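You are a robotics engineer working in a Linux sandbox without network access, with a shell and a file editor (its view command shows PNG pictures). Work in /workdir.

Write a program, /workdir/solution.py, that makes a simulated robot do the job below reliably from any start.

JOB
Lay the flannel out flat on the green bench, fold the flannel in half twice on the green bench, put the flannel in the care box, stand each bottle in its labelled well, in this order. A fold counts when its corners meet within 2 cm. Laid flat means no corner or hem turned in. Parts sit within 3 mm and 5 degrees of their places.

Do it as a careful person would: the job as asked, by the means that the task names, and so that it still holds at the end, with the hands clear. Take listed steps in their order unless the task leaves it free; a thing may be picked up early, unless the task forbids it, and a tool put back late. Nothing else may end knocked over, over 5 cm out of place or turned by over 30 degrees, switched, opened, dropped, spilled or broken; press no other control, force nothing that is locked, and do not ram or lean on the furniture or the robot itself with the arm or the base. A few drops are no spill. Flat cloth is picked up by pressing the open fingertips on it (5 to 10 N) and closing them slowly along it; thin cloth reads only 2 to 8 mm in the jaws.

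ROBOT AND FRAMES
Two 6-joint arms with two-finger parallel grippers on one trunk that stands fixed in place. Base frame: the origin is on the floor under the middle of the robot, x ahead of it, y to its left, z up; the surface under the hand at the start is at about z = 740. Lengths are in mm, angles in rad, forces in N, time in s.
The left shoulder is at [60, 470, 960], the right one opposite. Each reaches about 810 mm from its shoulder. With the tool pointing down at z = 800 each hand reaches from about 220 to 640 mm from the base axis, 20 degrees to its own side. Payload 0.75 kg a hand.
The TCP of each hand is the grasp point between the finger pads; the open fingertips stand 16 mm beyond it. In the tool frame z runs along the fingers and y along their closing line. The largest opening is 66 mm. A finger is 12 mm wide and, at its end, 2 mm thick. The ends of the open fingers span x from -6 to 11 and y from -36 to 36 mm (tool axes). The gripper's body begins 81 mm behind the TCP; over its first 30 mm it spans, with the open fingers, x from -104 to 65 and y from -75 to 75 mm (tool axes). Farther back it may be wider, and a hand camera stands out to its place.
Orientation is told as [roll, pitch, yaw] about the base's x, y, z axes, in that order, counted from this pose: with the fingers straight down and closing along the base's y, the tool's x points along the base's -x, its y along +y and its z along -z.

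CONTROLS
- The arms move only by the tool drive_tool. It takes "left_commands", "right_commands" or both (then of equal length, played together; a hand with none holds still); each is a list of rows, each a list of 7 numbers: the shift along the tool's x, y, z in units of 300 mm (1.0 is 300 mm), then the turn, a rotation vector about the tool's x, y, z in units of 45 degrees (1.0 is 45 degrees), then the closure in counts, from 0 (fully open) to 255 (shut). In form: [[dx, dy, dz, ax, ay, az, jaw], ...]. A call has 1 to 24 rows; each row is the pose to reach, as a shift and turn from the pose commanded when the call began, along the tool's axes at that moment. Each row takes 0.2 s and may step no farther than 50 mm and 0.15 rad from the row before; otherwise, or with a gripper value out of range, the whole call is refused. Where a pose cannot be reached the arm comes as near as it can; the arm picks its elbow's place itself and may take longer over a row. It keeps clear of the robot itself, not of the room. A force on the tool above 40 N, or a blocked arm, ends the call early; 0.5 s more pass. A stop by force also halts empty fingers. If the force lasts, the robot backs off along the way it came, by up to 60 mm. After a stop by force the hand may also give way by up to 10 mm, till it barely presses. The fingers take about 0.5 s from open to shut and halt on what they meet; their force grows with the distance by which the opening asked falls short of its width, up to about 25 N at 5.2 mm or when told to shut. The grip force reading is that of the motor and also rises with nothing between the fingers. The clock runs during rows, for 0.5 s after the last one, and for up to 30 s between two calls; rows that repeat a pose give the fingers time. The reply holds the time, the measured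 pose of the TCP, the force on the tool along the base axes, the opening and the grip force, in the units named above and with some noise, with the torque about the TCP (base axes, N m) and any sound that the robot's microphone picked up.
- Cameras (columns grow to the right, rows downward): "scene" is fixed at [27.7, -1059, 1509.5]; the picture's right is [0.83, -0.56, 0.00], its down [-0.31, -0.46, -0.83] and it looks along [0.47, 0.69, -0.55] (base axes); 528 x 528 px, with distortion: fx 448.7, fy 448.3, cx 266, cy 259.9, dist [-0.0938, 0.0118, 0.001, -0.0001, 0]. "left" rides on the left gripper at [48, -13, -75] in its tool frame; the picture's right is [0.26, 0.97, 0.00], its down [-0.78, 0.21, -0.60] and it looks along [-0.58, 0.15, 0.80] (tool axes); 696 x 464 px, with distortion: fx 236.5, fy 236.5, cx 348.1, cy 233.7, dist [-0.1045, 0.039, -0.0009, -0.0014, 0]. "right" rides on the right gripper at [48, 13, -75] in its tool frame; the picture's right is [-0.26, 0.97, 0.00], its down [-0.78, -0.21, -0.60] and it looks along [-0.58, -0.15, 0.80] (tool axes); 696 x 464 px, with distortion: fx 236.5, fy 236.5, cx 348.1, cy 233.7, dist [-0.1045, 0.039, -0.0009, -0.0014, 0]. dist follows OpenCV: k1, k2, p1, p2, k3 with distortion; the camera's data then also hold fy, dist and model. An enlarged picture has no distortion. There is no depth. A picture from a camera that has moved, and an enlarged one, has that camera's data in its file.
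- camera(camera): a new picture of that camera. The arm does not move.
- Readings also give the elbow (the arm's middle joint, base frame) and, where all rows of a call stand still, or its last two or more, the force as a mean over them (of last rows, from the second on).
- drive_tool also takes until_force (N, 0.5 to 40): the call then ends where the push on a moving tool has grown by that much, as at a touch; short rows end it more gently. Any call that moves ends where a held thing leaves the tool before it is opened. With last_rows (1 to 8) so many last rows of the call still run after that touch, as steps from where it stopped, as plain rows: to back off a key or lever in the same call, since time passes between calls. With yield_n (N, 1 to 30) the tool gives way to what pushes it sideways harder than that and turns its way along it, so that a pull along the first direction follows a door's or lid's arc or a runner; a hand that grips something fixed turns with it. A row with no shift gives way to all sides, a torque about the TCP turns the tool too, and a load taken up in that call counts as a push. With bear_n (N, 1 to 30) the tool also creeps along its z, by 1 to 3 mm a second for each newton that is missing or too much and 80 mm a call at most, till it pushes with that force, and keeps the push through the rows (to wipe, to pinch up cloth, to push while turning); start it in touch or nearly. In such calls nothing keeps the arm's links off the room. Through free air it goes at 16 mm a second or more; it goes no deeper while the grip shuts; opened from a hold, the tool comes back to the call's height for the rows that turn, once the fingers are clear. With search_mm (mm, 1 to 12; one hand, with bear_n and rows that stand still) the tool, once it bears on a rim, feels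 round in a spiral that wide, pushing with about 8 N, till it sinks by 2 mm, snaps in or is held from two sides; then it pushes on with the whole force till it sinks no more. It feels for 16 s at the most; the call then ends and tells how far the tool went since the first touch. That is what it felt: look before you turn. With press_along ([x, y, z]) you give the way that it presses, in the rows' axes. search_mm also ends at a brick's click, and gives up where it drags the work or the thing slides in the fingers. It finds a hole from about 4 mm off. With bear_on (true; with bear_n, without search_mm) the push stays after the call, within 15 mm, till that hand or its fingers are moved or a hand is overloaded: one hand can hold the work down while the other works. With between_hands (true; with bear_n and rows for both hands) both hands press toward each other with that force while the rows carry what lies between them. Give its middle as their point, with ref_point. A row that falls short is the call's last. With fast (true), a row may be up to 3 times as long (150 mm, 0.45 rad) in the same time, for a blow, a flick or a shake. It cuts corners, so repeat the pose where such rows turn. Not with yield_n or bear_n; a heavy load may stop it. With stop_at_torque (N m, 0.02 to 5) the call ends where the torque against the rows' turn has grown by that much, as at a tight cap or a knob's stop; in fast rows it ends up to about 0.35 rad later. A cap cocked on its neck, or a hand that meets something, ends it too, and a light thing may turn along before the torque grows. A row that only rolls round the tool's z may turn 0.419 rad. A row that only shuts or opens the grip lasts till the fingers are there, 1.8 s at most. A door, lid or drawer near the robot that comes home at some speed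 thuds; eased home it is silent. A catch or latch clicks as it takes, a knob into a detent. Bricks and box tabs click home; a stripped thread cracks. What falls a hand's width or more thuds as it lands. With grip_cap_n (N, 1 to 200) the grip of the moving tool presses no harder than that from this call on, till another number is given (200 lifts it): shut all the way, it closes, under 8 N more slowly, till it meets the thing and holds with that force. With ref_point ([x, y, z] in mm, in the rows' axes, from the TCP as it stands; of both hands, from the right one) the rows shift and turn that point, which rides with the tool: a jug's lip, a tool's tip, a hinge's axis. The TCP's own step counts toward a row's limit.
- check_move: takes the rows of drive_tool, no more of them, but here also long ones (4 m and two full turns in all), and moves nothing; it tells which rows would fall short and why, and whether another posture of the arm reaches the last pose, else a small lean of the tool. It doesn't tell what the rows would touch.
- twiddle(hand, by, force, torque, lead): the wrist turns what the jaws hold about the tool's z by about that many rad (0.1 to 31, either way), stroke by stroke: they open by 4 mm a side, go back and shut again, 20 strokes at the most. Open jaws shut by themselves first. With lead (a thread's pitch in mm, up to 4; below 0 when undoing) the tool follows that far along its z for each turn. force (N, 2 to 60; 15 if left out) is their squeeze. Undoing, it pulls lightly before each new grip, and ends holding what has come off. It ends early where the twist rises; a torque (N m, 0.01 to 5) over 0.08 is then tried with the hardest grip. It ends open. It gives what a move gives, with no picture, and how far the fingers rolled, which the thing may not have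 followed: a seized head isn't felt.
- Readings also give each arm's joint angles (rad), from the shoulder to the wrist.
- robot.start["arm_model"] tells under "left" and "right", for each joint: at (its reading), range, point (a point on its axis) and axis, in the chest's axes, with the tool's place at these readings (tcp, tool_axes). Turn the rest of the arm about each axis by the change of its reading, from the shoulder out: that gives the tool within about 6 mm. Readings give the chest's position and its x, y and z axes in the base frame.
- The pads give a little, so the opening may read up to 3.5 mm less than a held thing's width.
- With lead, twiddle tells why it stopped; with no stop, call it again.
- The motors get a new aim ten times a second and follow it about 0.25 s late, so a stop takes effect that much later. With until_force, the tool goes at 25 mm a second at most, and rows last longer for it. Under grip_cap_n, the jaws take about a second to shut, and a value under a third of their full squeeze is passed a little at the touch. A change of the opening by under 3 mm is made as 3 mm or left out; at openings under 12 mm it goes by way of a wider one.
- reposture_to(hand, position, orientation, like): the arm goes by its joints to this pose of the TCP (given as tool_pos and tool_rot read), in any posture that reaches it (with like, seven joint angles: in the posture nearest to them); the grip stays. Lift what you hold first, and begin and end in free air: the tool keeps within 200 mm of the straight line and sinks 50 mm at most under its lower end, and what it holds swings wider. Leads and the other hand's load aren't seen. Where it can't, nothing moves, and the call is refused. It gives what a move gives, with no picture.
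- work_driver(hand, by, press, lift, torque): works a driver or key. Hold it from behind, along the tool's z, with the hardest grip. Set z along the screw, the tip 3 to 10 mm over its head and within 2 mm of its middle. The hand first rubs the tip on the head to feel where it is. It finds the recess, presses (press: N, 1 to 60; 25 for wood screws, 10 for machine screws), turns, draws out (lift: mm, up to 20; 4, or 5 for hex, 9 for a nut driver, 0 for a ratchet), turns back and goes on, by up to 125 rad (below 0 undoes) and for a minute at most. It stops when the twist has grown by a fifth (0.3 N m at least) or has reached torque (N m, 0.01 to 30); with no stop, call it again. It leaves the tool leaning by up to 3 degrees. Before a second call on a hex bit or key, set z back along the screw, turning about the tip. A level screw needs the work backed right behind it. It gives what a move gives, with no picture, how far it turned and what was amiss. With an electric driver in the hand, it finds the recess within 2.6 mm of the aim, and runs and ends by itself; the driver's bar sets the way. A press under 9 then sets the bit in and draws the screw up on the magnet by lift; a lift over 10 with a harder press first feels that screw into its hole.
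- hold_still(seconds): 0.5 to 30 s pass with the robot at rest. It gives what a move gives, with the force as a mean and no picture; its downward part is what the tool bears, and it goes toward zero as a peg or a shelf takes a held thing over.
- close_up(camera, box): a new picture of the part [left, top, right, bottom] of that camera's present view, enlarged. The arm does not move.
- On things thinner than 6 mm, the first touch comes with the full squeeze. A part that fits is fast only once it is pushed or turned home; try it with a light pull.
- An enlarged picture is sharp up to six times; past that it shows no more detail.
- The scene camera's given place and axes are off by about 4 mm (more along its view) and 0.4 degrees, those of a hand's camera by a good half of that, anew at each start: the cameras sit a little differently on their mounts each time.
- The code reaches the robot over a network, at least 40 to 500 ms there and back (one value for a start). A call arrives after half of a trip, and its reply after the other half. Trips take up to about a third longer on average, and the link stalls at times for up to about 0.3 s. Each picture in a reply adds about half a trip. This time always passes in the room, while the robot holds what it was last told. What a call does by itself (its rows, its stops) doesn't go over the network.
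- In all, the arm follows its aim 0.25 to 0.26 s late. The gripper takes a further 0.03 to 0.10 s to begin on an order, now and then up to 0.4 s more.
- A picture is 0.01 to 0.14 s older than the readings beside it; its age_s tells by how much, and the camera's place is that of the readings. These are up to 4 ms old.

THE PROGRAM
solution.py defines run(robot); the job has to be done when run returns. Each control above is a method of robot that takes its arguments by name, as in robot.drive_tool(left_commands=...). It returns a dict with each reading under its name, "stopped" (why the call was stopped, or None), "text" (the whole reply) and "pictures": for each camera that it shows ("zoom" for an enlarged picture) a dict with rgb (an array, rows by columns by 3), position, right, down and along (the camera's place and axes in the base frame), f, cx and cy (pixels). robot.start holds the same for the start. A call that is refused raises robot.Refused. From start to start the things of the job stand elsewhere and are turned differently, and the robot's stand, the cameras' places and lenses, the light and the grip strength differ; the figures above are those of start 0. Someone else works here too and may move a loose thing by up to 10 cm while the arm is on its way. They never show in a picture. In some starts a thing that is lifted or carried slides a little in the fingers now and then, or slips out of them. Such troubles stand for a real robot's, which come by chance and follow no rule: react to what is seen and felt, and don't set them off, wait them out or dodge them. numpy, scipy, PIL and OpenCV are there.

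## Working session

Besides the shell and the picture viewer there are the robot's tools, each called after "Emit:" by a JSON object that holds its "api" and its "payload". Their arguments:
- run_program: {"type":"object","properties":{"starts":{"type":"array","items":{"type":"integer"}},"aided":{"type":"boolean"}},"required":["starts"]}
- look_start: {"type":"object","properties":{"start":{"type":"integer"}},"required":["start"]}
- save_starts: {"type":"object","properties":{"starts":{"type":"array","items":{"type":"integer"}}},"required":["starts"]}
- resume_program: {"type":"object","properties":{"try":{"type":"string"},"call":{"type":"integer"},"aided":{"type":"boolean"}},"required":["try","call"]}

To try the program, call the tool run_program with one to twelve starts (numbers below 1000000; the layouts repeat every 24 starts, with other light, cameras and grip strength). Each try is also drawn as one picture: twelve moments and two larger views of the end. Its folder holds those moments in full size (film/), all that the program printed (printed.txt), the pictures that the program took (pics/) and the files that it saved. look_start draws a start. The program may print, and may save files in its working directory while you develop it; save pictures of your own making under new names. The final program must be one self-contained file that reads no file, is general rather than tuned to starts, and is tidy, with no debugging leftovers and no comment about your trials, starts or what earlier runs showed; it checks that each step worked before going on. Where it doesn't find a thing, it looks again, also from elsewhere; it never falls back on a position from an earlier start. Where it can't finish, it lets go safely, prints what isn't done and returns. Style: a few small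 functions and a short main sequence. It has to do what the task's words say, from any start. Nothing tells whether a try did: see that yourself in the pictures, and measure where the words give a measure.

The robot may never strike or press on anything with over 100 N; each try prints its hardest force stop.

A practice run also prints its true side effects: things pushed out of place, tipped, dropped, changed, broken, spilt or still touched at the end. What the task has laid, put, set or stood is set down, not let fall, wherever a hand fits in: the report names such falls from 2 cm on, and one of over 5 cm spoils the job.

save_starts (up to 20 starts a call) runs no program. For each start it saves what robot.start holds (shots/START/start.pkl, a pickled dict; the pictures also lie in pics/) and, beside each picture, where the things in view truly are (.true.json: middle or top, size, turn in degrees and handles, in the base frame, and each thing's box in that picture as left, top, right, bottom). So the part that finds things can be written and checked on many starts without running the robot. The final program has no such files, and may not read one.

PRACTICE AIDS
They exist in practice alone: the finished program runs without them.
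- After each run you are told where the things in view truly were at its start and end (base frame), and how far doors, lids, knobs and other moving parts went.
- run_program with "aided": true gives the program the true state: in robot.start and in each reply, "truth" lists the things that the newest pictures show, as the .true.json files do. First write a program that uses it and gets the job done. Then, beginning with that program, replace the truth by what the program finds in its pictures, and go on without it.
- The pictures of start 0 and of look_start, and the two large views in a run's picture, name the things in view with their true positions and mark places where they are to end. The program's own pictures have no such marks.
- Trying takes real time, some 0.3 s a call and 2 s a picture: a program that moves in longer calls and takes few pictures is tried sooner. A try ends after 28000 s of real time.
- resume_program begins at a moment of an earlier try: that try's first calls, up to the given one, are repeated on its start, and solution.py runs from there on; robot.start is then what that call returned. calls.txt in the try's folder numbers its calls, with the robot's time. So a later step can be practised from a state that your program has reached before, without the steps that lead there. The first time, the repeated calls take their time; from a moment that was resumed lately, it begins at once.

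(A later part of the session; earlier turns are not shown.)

Emit:
{"api": "run_program", "payload": {"starts": [0,1,2,3,4,5,6,8,9,10,11,12], "aided": true}}

```text
start 0: the program ran to its end; ended at 323 s after 197 calls; force stops 0; side effects: none; picture: runs/044_start0/film.png
truly, at the start (base frame, mm): flannel middle [448.0, 121.0, 763.0], its own corners [[504.0, 111.0, 741.0], [465.0, 24.0, 741.0], [409.0, 71.0, 741.0], [458.0, 191.0, 766.0]], 17% lying open; green bench top [498.0, -180.0, 740.0], turned -90.0 degrees; care box top [368.0, -444.0, 744.0], turned -90.0 degrees; polish bottle middle [713.0, -410.0, 791.0], turned 87.0 degrees; oil bottle middle [665.0, -357.0, 785.0], turned 58.0 degrees; care box middle [368.0, -470.0, 756.0], turned -90.0 degrees
truly, at the end (base frame, mm): flannel middle [525.0, 15.0, 745.0], its own corners [[638.0, 183.0, 741.0], [640.0, -58.0, 745.0], [477.0, -141.0, 741.0], [339.0, 104.0, 741.0]], 85% lying open; green bench top [498.0, -180.0, 740.0], turned -90.0 degrees; care box top [368.0, -444.0, 744.0], turned -90.0 degrees; polish bottle middle [713.0, -410.0, 791.0], turned 87.0 degrees; oil bottle middle [665.0, -357.0, 785.0], turned 58.0 degrees; blue plug middle [416.0, 490.0, 747.0], turned -90.0 degrees; blue plug middle [416.0, 610.0, 747.0], turned -90.0 degrees; care box middle [368.0, -470.0, 756.0], turned -90.0 degrees

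start 1: the program ran to its end; ended at 336 s after 229 calls; force stops 0; side effects: none; picture: runs/044_start1/film.png
truly, at the start (base frame, mm): flannel middle [422.0, 139.0, 761.0], its own corners [[462.0, 102.0, 741.0], [398.0, 39.0, 748.0], [372.0, 92.0, 751.0], [473.0, 277.0, 744.0]], 28% lying open; green bench top [498.0, -80.0, 740.0], turned -90.0 degrees; care box top [368.0, -344.0, 744.0], turned -90.0 degrees; polish bottle middle [543.0, -327.0, 791.0], turned -174.0 degrees; oil bottle middle [656.0, -238.0, 785.0], turned -60.0 degrees; care box middle [368.0, -370.0, 756.0], turned -90.0 degrees
truly, at the end (base frame, mm): flannel middle [501.0, 36.0, 742.0], its own corners [[653.0, 171.0, 744.0], [640.0, -109.0, 741.0], [372.0, -107.0, 741.0], [380.0, 156.0, 741.0]], 92% lying open; green bench top [498.0, -80.0, 740.0], turned -90.0 degrees; care box top [368.0, -344.0, 744.0], turned -90.0 degrees; polish bottle middle [543.0, -327.0, 791.0], turned -174.0 degrees; oil bottle middle [656.0, -238.0, 785.0], turned -60.0 degrees; care box middle [368.0, -370.0, 756.0], turned -90.0 degrees; blue lead middle [299.0, 650.0, 743.0]; blue plug middle [416.0, 590.0, 747.0], turned -90.0 degrees

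start 2: the program ran to its end; ended at 428 s after 234 calls; force stops 0; side effects: none; picture: runs/044_start2/film.png
truly, at the start (base frame, mm): flannel middle [394.0, 102.0, 763.0], its own corners [[455.0, 103.0, 741.0], [478.0, 40.0, 763.0], [357.0, 38.0, 741.0], [364.0, 232.0, 741.0]], 24% lying open; green bench top [498.0, -130.0, 740.0], turned -90.0 degrees; care box top [368.0, -394.0, 744.0], turned -90.0 degrees; polish bottle middle [616.0, -368.0, 791.0], turned 53.0 degrees; oil bottle middle [696.0, -484.0, 785.0], turned -8.0 degrees; care box middle [368.0, -420.0, 756.0], turned -90.0 degrees
truly, at the end (base frame, mm): flannel middle [443.0, 33.0, 744.0], its own corners [[365.0, -103.0, 748.0], [550.0, -106.0, 741.0], [588.0, 186.0, 742.0], [334.0, 157.0, 751.0]], 84% lying open; green bench top [498.0, -130.0, 740.0], turned -90.0 degrees; care box top [368.0, -394.0, 744.0], turned -90.0 degrees; polish bottle middle [616.0, -368.0, 791.0], turned 53.0 degrees; oil bottle middle [696.0, -484.0, 785.0], turned -8.0 degrees; blue plug middle [416.0, 540.0, 747.0], turned -90.0 degrees; blue lead middle [299.0, 600.0, 743.0]; care box middle [368.0, -420.0, 756.0], turned -90.0 degrees; blue plug middle [416.0, 660.0, 747.0], turned -90.0 degrees; white plug middle [410.0, 709.0, 746.0], turned -90.0 degrees

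start 3: the program ran to its end; ended at 382 s after 242 calls; force stops 0; side effects: none; picture: runs/044_start3/film.png
truly, at the start (base frame, mm): flannel middle [356.0, 153.0, 766.0], its own corners [[402.0, 135.0, 741.0], [339.0, 62.0, 741.0], [317.0, 112.0, 747.0], [369.0, 300.0, 752.0]], 24% lying open; green bench top [498.0, -180.0, 740.0], turned -90.0 degrees; care box top [368.0, -444.0, 744.0], turned -90.0 degrees; polish bottle middle [718.0, -466.0, 791.0], turned -119.0 degrees; oil bottle middle [625.0, -499.0, 785.0], turned -33.0 degrees; care box middle [368.0, -470.0, 756.0], turned -90.0 degrees
truly, at the end (base frame, mm): flannel middle [450.0, 26.0, 743.0], its own corners [[581.0, -134.0, 741.0], [359.0, -116.0, 743.0], [372.0, 187.0, 746.0], [576.0, 160.0, 742.0]], 84% lying open; green bench top [498.0, -180.0, 740.0], turned -90.0 degrees; care box top [368.0, -444.0, 744.0], turned -90.0 degrees; polish bottle middle [718.0, -466.0, 791.0], turned -119.0 degrees; oil bottle middle [625.0, -499.0, 785.0], turned -33.0 degrees; blue lead middle [299.0, 550.0, 743.0]; blue plug middle [416.0, 490.0, 747.0], turned -90.0 degrees; blue plug middle [416.0, 610.0, 747.0], turned -90.0 degrees; care box middle [368.0, -470.0, 756.0], turned -90.0 degrees; white plug middle [410.0, 659.0, 746.0], turned -90.0 degrees

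start 4: the program ran to its end; ended at 367 s after 225 calls; force stops 0; side effects: none; picture: runs/044_start4/film.png
truly, at the start (base frame, mm): flannel middle [460.0, 199.0, 765.0], its own corners [[501.0, 184.0, 741.0], [438.0, 103.0, 741.0], [414.0, 166.0, 742.0], [473.0, 348.0, 742.0]], 24% lying open; green bench top [498.0, -80.0, 740.0], turned -90.0 degrees; care box top [368.0, -344.0, 744.0], turned -90.0 degrees; polish bottle middle [630.0, -526.0, 791.0], turned 46.0 degrees; oil bottle middle [573.0, -292.0, 785.0], turned -140.0 degrees; care box middle [368.0, -370.0, 756.0], turned -90.0 degrees
truly, at the end (base frame, mm): flannel middle [457.0, 26.0, 744.0], its own corners [[605.0, -118.0, 753.0], [575.0, 129.0, 741.0], [352.0, 131.0, 741.0], [329.0, -79.0, 741.0]], 86% lying open; green bench top [498.0, -80.0, 740.0], turned -90.0 degrees; care box top [368.0, -344.0, 744.0], turned -90.0 degrees; polish bottle middle [630.0, -526.0, 791.0], turned 46.0 degrees; oil bottle middle [573.0, -292.0, 785.0], turned -140.0 degrees; blue plug middle [416.0, 590.0, 747.0], turned -90.0 degrees; blue lead middle [299.0, 650.0, 743.0]; blue plug middle [416.0, 710.0, 747.0], turned -90.0 degrees; white plug middle [409.0, 759.0, 746.0], turned -90.0 degrees

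start 5: the program ran to its end; ended at 372 s after 234 calls; force stops 0; side effects: none; picture: runs/044_start5/film.png
truly, at the start (base frame, mm): flannel middle [389.0, 224.0, 762.0], its own corners [[458.0, 216.0, 741.0], [446.0, 133.0, 750.0], [367.0, 173.0, 741.0], [372.0, 380.0, 750.0]], 28% lying open; green bench top [548.0, -30.0, 740.0], turned -90.0 degrees; care box top [418.0, -294.0, 744.0], turned -90.0 degrees; polish bottle middle [599.0, -290.0, 791.0], turned -104.0 degrees; oil bottle middle [685.0, -476.0, 785.0], turned -107.0 degrees; saddle middle [458.0, -830.0, 747.0], turned -95.0 degrees; saddle middle [508.0, -830.0, 747.0], turned -91.0 degrees; tailpiece middle [523.0, -885.0, 747.0], turned -92.0 degrees; saddle middle [558.0, -830.0, 747.0], turned -87.0 degrees; bridge bar middle [523.0, -945.0, 745.0], turned -88.0 degrees; saddle middle [608.0, -830.0, 747.0], turned -83.0 degrees; wooden thumb rest middle [628.0, -915.0, 748.0], turned -90.0 degrees
truly, at the end (base frame, mm): flannel middle [443.0, 50.0, 747.0], its own corners [[463.0, 144.0, 741.0], [305.0, 127.0, 741.0], [336.0, -117.0, 741.0], [595.0, -36.0, 758.0]], 78% lying open; green bench top [548.0, -30.0, 740.0], turned -90.0 degrees; care box top [418.0, -294.0, 744.0], turned -90.0 degrees; polish bottle middle [599.0, -290.0, 791.0], turned -104.0 degrees; oil bottle middle [685.0, -476.0, 785.0], turned -107.0 degrees; blue plug middle [466.0, 640.0, 747.0], turned -90.0 degrees; blue lead middle [349.0, 700.0, 743.0]; blue plug middle [466.0, 760.0, 747.0], turned -90.0 degrees

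start 6: the program ran to its end; ended at 399 s after 225 calls; force stops 0; side effects: none; picture: runs/044_start6/film.png
truly, at the start (base frame, mm): flannel middle [501.0, 163.0, 764.0], its own corners [[552.0, 144.0, 741.0], [515.0, 48.0, 748.0], [477.0, 132.0, 750.0], [505.0, 312.0, 742.0]], 23% lying open; green bench top [548.0, -130.0, 740.0], turned -90.0 degrees; care box top [418.0, -394.0, 744.0], turned -90.0 degrees; polish bottle middle [671.0, -431.0, 791.0], turned -66.0 degrees; oil bottle middle [664.0, -347.0, 785.0], turned 124.0 degrees; saddle middle [458.0, -930.0, 747.0], turned -95.0 degrees; saddle middle [508.0, -930.0, 747.0], turned -91.0 degrees; saddle middle [558.0, -930.0, 747.0], turned -87.0 degrees; tailpiece middle [523.0, -985.0, 747.0], turned -92.0 degrees; care box middle [418.0, -420.0, 756.0], turned -90.0 degrees
truly, at the end (base frame, mm): flannel middle [434.0, 42.0, 745.0], its own corners [[572.0, -115.0, 741.0], [314.0, -79.0, 741.0], [345.0, 156.0, 741.0], [563.0, 195.0, 748.0]], 80% lying open; green bench top [548.0, -130.0, 740.0], turned -90.0 degrees; care box top [418.0, -394.0, 744.0], turned -90.0 degrees; polish bottle middle [671.0, -431.0, 791.0], turned -66.0 degrees; oil bottle middle [664.0, -347.0, 785.0], turned 124.0 degrees; blue lead middle [349.0, 600.0, 743.0]; blue plug middle [466.0, 540.0, 747.0], turned -90.0 degrees; blue plug middle [466.0, 660.0, 747.0], turned -90.0 degrees

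start 8: the program ran to its end; ended at 419 s after 231 calls; force stops 0; side effects: none; picture: runs/044_start8/film.png
truly, at the start (base frame, mm): flannel middle [387.0, 231.0, 759.0], its own corners [[428.0, 244.0, 741.0], [416.0, 144.0, 756.0], [347.0, 180.0, 741.0], [316.0, 356.0, 741.0]], 24% lying open; green bench top [498.0, -80.0, 740.0], turned -90.0 degrees; care box top [368.0, -344.0, 744.0], turned -90.0 degrees; polish bottle middle [633.0, -211.0, 791.0], turned -65.0 degrees; oil bottle middle [541.0, -353.0, 785.0], turned -165.0 degrees; care box middle [368.0, -370.0, 756.0], turned -90.0 degrees
truly, at the end (base frame, mm): flannel middle [456.0, 41.0, 744.0], its own corners [[598.0, 192.0, 744.0], [323.0, 167.0, 741.0], [318.0, -76.0, 741.0], [569.0, -87.0, 741.0]], 90% lying open; green bench top [498.0, -80.0, 740.0], turned -90.0 degrees; care box top [368.0, -344.0, 744.0], turned -90.0 degrees; polish bottle middle [633.0, -211.0, 791.0], turned -65.0 degrees; oil bottle middle [541.0, -353.0, 785.0], turned -165.0 degrees; care box middle [368.0, -370.0, 756.0], turned -90.0 degrees; blue plug middle [416.0, 590.0, 747.0], turned -90.0 degrees; blue lead middle [299.0, 650.0, 743.0]; blue plug middle [416.0, 710.0, 747.0], turned -90.0 degrees

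start 9: the program ran to its end; ended at 342 s after 215 calls; force stops 0; side effects: none; picture: runs/044_start9/film.png
truly, at the start (base frame, mm): flannel middle [495.0, 362.0, 763.0], its own corners [[532.0, 371.0, 741.0], [522.0, 273.0, 741.0], [460.0, 315.0, 741.0], [452.0, 494.0, 742.0]], 25% lying open; green bench top [598.0, 20.0, 740.0], turned -90.0 degrees; care box top [468.0, -244.0, 744.0], turned -90.0 degrees; polish bottle middle [709.0, -231.0, 791.0], turned 159.0 degrees; oil bottle middle [734.0, -336.0, 785.0], turned 10.0 degrees; saddle middle [508.0, -780.0, 747.0], turned -95.0 degrees; height wheel middle [463.0, -845.0, 744.0], turned -90.0 degrees; saddle middle [558.0, -780.0, 747.0], turned -91.0 degrees; tailpiece middle [573.0, -835.0, 747.0], turned -92.0 degrees; saddle middle [608.0, -780.0, 747.0], turned -87.0 degrees; bridge bar middle [573.0, -895.0, 745.0], turned -88.0 degrees; saddle middle [658.0, -780.0, 747.0], turned -83.0 degrees
truly, at the end (base frame, mm): flannel middle [467.0, 50.0, 744.0], its own corners [[614.0, -94.0, 741.0], [598.0, 191.0, 741.0], [328.0, 188.0, 741.0], [333.0, -38.0, 741.0]], 85% lying open; green bench top [598.0, 20.0, 740.0], turned -90.0 degrees; care box top [468.0, -244.0, 744.0], turned -90.0 degrees; polish bottle middle [709.0, -231.0, 791.0], turned 159.0 degrees; oil bottle middle [734.0, -336.0, 785.0], turned 10.0 degrees; care box middle [468.0, -270.0, 756.0], turned -90.0 degrees; blue lead middle [399.0, 750.0, 743.0]; blue plug middle [516.0, 690.0, 747.0], turned -90.0 degrees

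start 10: the program ran to its end; ended at 375 s after 222 calls; force stops 0; side effects: none; picture: runs/044_start10/film.png
truly, at the start (base frame, mm): flannel middle [456.0, 218.0, 766.0], its own corners [[498.0, 197.0, 741.0], [421.0, 123.0, 741.0], [430.0, 179.0, 741.0], [494.0, 366.0, 756.0]], 24% lying open; green bench top [598.0, -80.0, 740.0], turned -90.0 degrees; care box top [468.0, -344.0, 744.0], turned -90.0 degrees; polish bottle middle [757.0, -342.0, 791.0], turned -23.0 degrees; oil bottle middle [651.0, -315.0, 785.0], turned 169.0 degrees; saddle middle [508.0, -880.0, 747.0], turned -95.0 degrees; height wheel middle [463.0, -945.0, 744.0], turned -90.0 degrees; saddle middle [558.0, -880.0, 747.0], turned -91.0 degrees
truly, at the end (base frame, mm): flannel middle [477.0, 26.0, 743.0], its own corners [[572.0, -126.0, 741.0], [577.0, 159.0, 741.0], [333.0, 177.0, 741.0], [327.0, -81.0, 741.0]], 88% lying open; green bench top [598.0, -80.0, 740.0], turned -90.0 degrees; care box top [468.0, -344.0, 744.0], turned -90.0 degrees; polish bottle middle [757.0, -342.0, 791.0], turned -23.0 degrees; oil bottle middle [651.0, -315.0, 785.0], turned 169.0 degrees; blue lead middle [399.0, 650.0, 743.0]; care box middle [468.0, -370.0, 756.0], turned -90.0 degrees; blue plug middle [516.0, 590.0, 747.0], turned -90.0 degrees

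start 11: the program ran to its end; ended at 383 s after 245 calls; force stops 0; side effects: none; picture: runs/044_start11/film.png
truly, at the start (base frame, mm): flannel middle [526.0, 308.0, 762.0], its own corners [[567.0, 295.0, 741.0], [504.0, 212.0, 741.0], [444.0, 307.0, 745.0], [533.0, 444.0, 741.0]], 22% lying open; green bench top [548.0, -30.0, 740.0], turned -90.0 degrees; care box top [418.0, -294.0, 744.0], turned -90.0 degrees; polish bottle middle [657.0, -338.0, 791.0], turned 15.0 degrees; oil bottle middle [662.0, -428.0, 785.0], turned 119.0 degrees; saddle middle [458.0, -830.0, 747.0], turned -95.0 degrees; height wheel middle [413.0, -895.0, 744.0], turned -90.0 degrees; saddle middle [508.0, -830.0, 747.0], turned -91.0 degrees; tailpiece middle [523.0, -885.0, 747.0], turned -92.0 degrees; saddle middle [558.0, -830.0, 747.0], turned -87.0 degrees; bridge bar middle [523.0, -945.0, 745.0], turned -88.0 degrees
truly, at the end (base frame, mm): flannel middle [460.0, 29.0, 745.0], its own corners [[564.0, -108.0, 746.0], [581.0, 165.0, 747.0], [317.0, 159.0, 746.0], [314.0, -85.0, 741.0]], 81% lying open; green bench top [548.0, -30.0, 740.0], turned -90.0 degrees; care box top [418.0, -294.0, 744.0], turned -90.0 degrees; polish bottle middle [657.0, -338.0, 791.0], turned 15.0 degrees; oil bottle middle [662.0, -428.0, 785.0], turned 119.0 degrees; blue lead middle [349.0, 700.0, 743.0]; care box middle [418.0, -320.0, 756.0], turned -90.0 degrees; blue plug middle [466.0, 640.0, 747.0], turned -90.0 degrees

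start 12: the program ran to its end; ended at 386 s after 222 calls; force stops 0; side effects: none; picture: runs/044_start12/film.png
truly, at the start (base frame, mm): flannel middle [478.0, 189.0, 765.0], its own corners [[521.0, 176.0, 741.0], [460.0, 90.0, 741.0], [436.0, 146.0, 742.0], [483.0, 332.0, 741.0]], 24% lying open; green bench top [498.0, -80.0, 740.0], turned -90.0 degrees; care box top [368.0, -344.0, 744.0], turned -90.0 degrees; polish bottle middle [622.0, -233.0, 791.0], turned 86.0 degrees; oil bottle middle [704.0, -268.0, 785.0], turned 151.0 degrees; saddle middle [408.0, -880.0, 747.0], turned -95.0 degrees; height wheel middle [363.0, -945.0, 744.0], turned -90.0 degrees; saddle middle [458.0, -880.0, 747.0], turned -91.0 degrees; saddle middle [508.0, -880.0, 747.0], turned -87.0 degrees; tailpiece middle [473.0, -935.0, 747.0], turned -92.0 degrees; saddle middle [558.0, -880.0, 747.0], turned -83.0 degrees; bridge bar middle [473.0, -995.0, 745.0], turned -88.0 degrees
truly, at the end (base frame, mm): flannel middle [471.0, 19.0, 743.0], its own corners [[325.0, 159.0, 741.0], [328.0, -91.0, 741.0], [613.0, -141.0, 741.0], [601.0, 139.0, 741.0]], 91% lying open; green bench top [498.0, -80.0, 740.0], turned -90.0 degrees; care box top [368.0, -344.0, 744.0], turned -90.0 degrees; polish bottle middle [624.0, -232.0, 791.0], turned 70.0 degrees; oil bottle middle [704.0, -268.0, 785.0], turned 151.0 degrees; blue plug middle [416.0, 590.0, 747.0], turned -90.0 degrees; blue lead middle [299.0, 650.0, 743.0]; care box middle [368.0, -370.0, 756.0], turned -90.0 degrees; blue plug middle [416.0, 710.0, 747.0], turned -90.0 degrees; white plug middle [410.0, 759.0, 746.0], turned -90.0 degrees
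```

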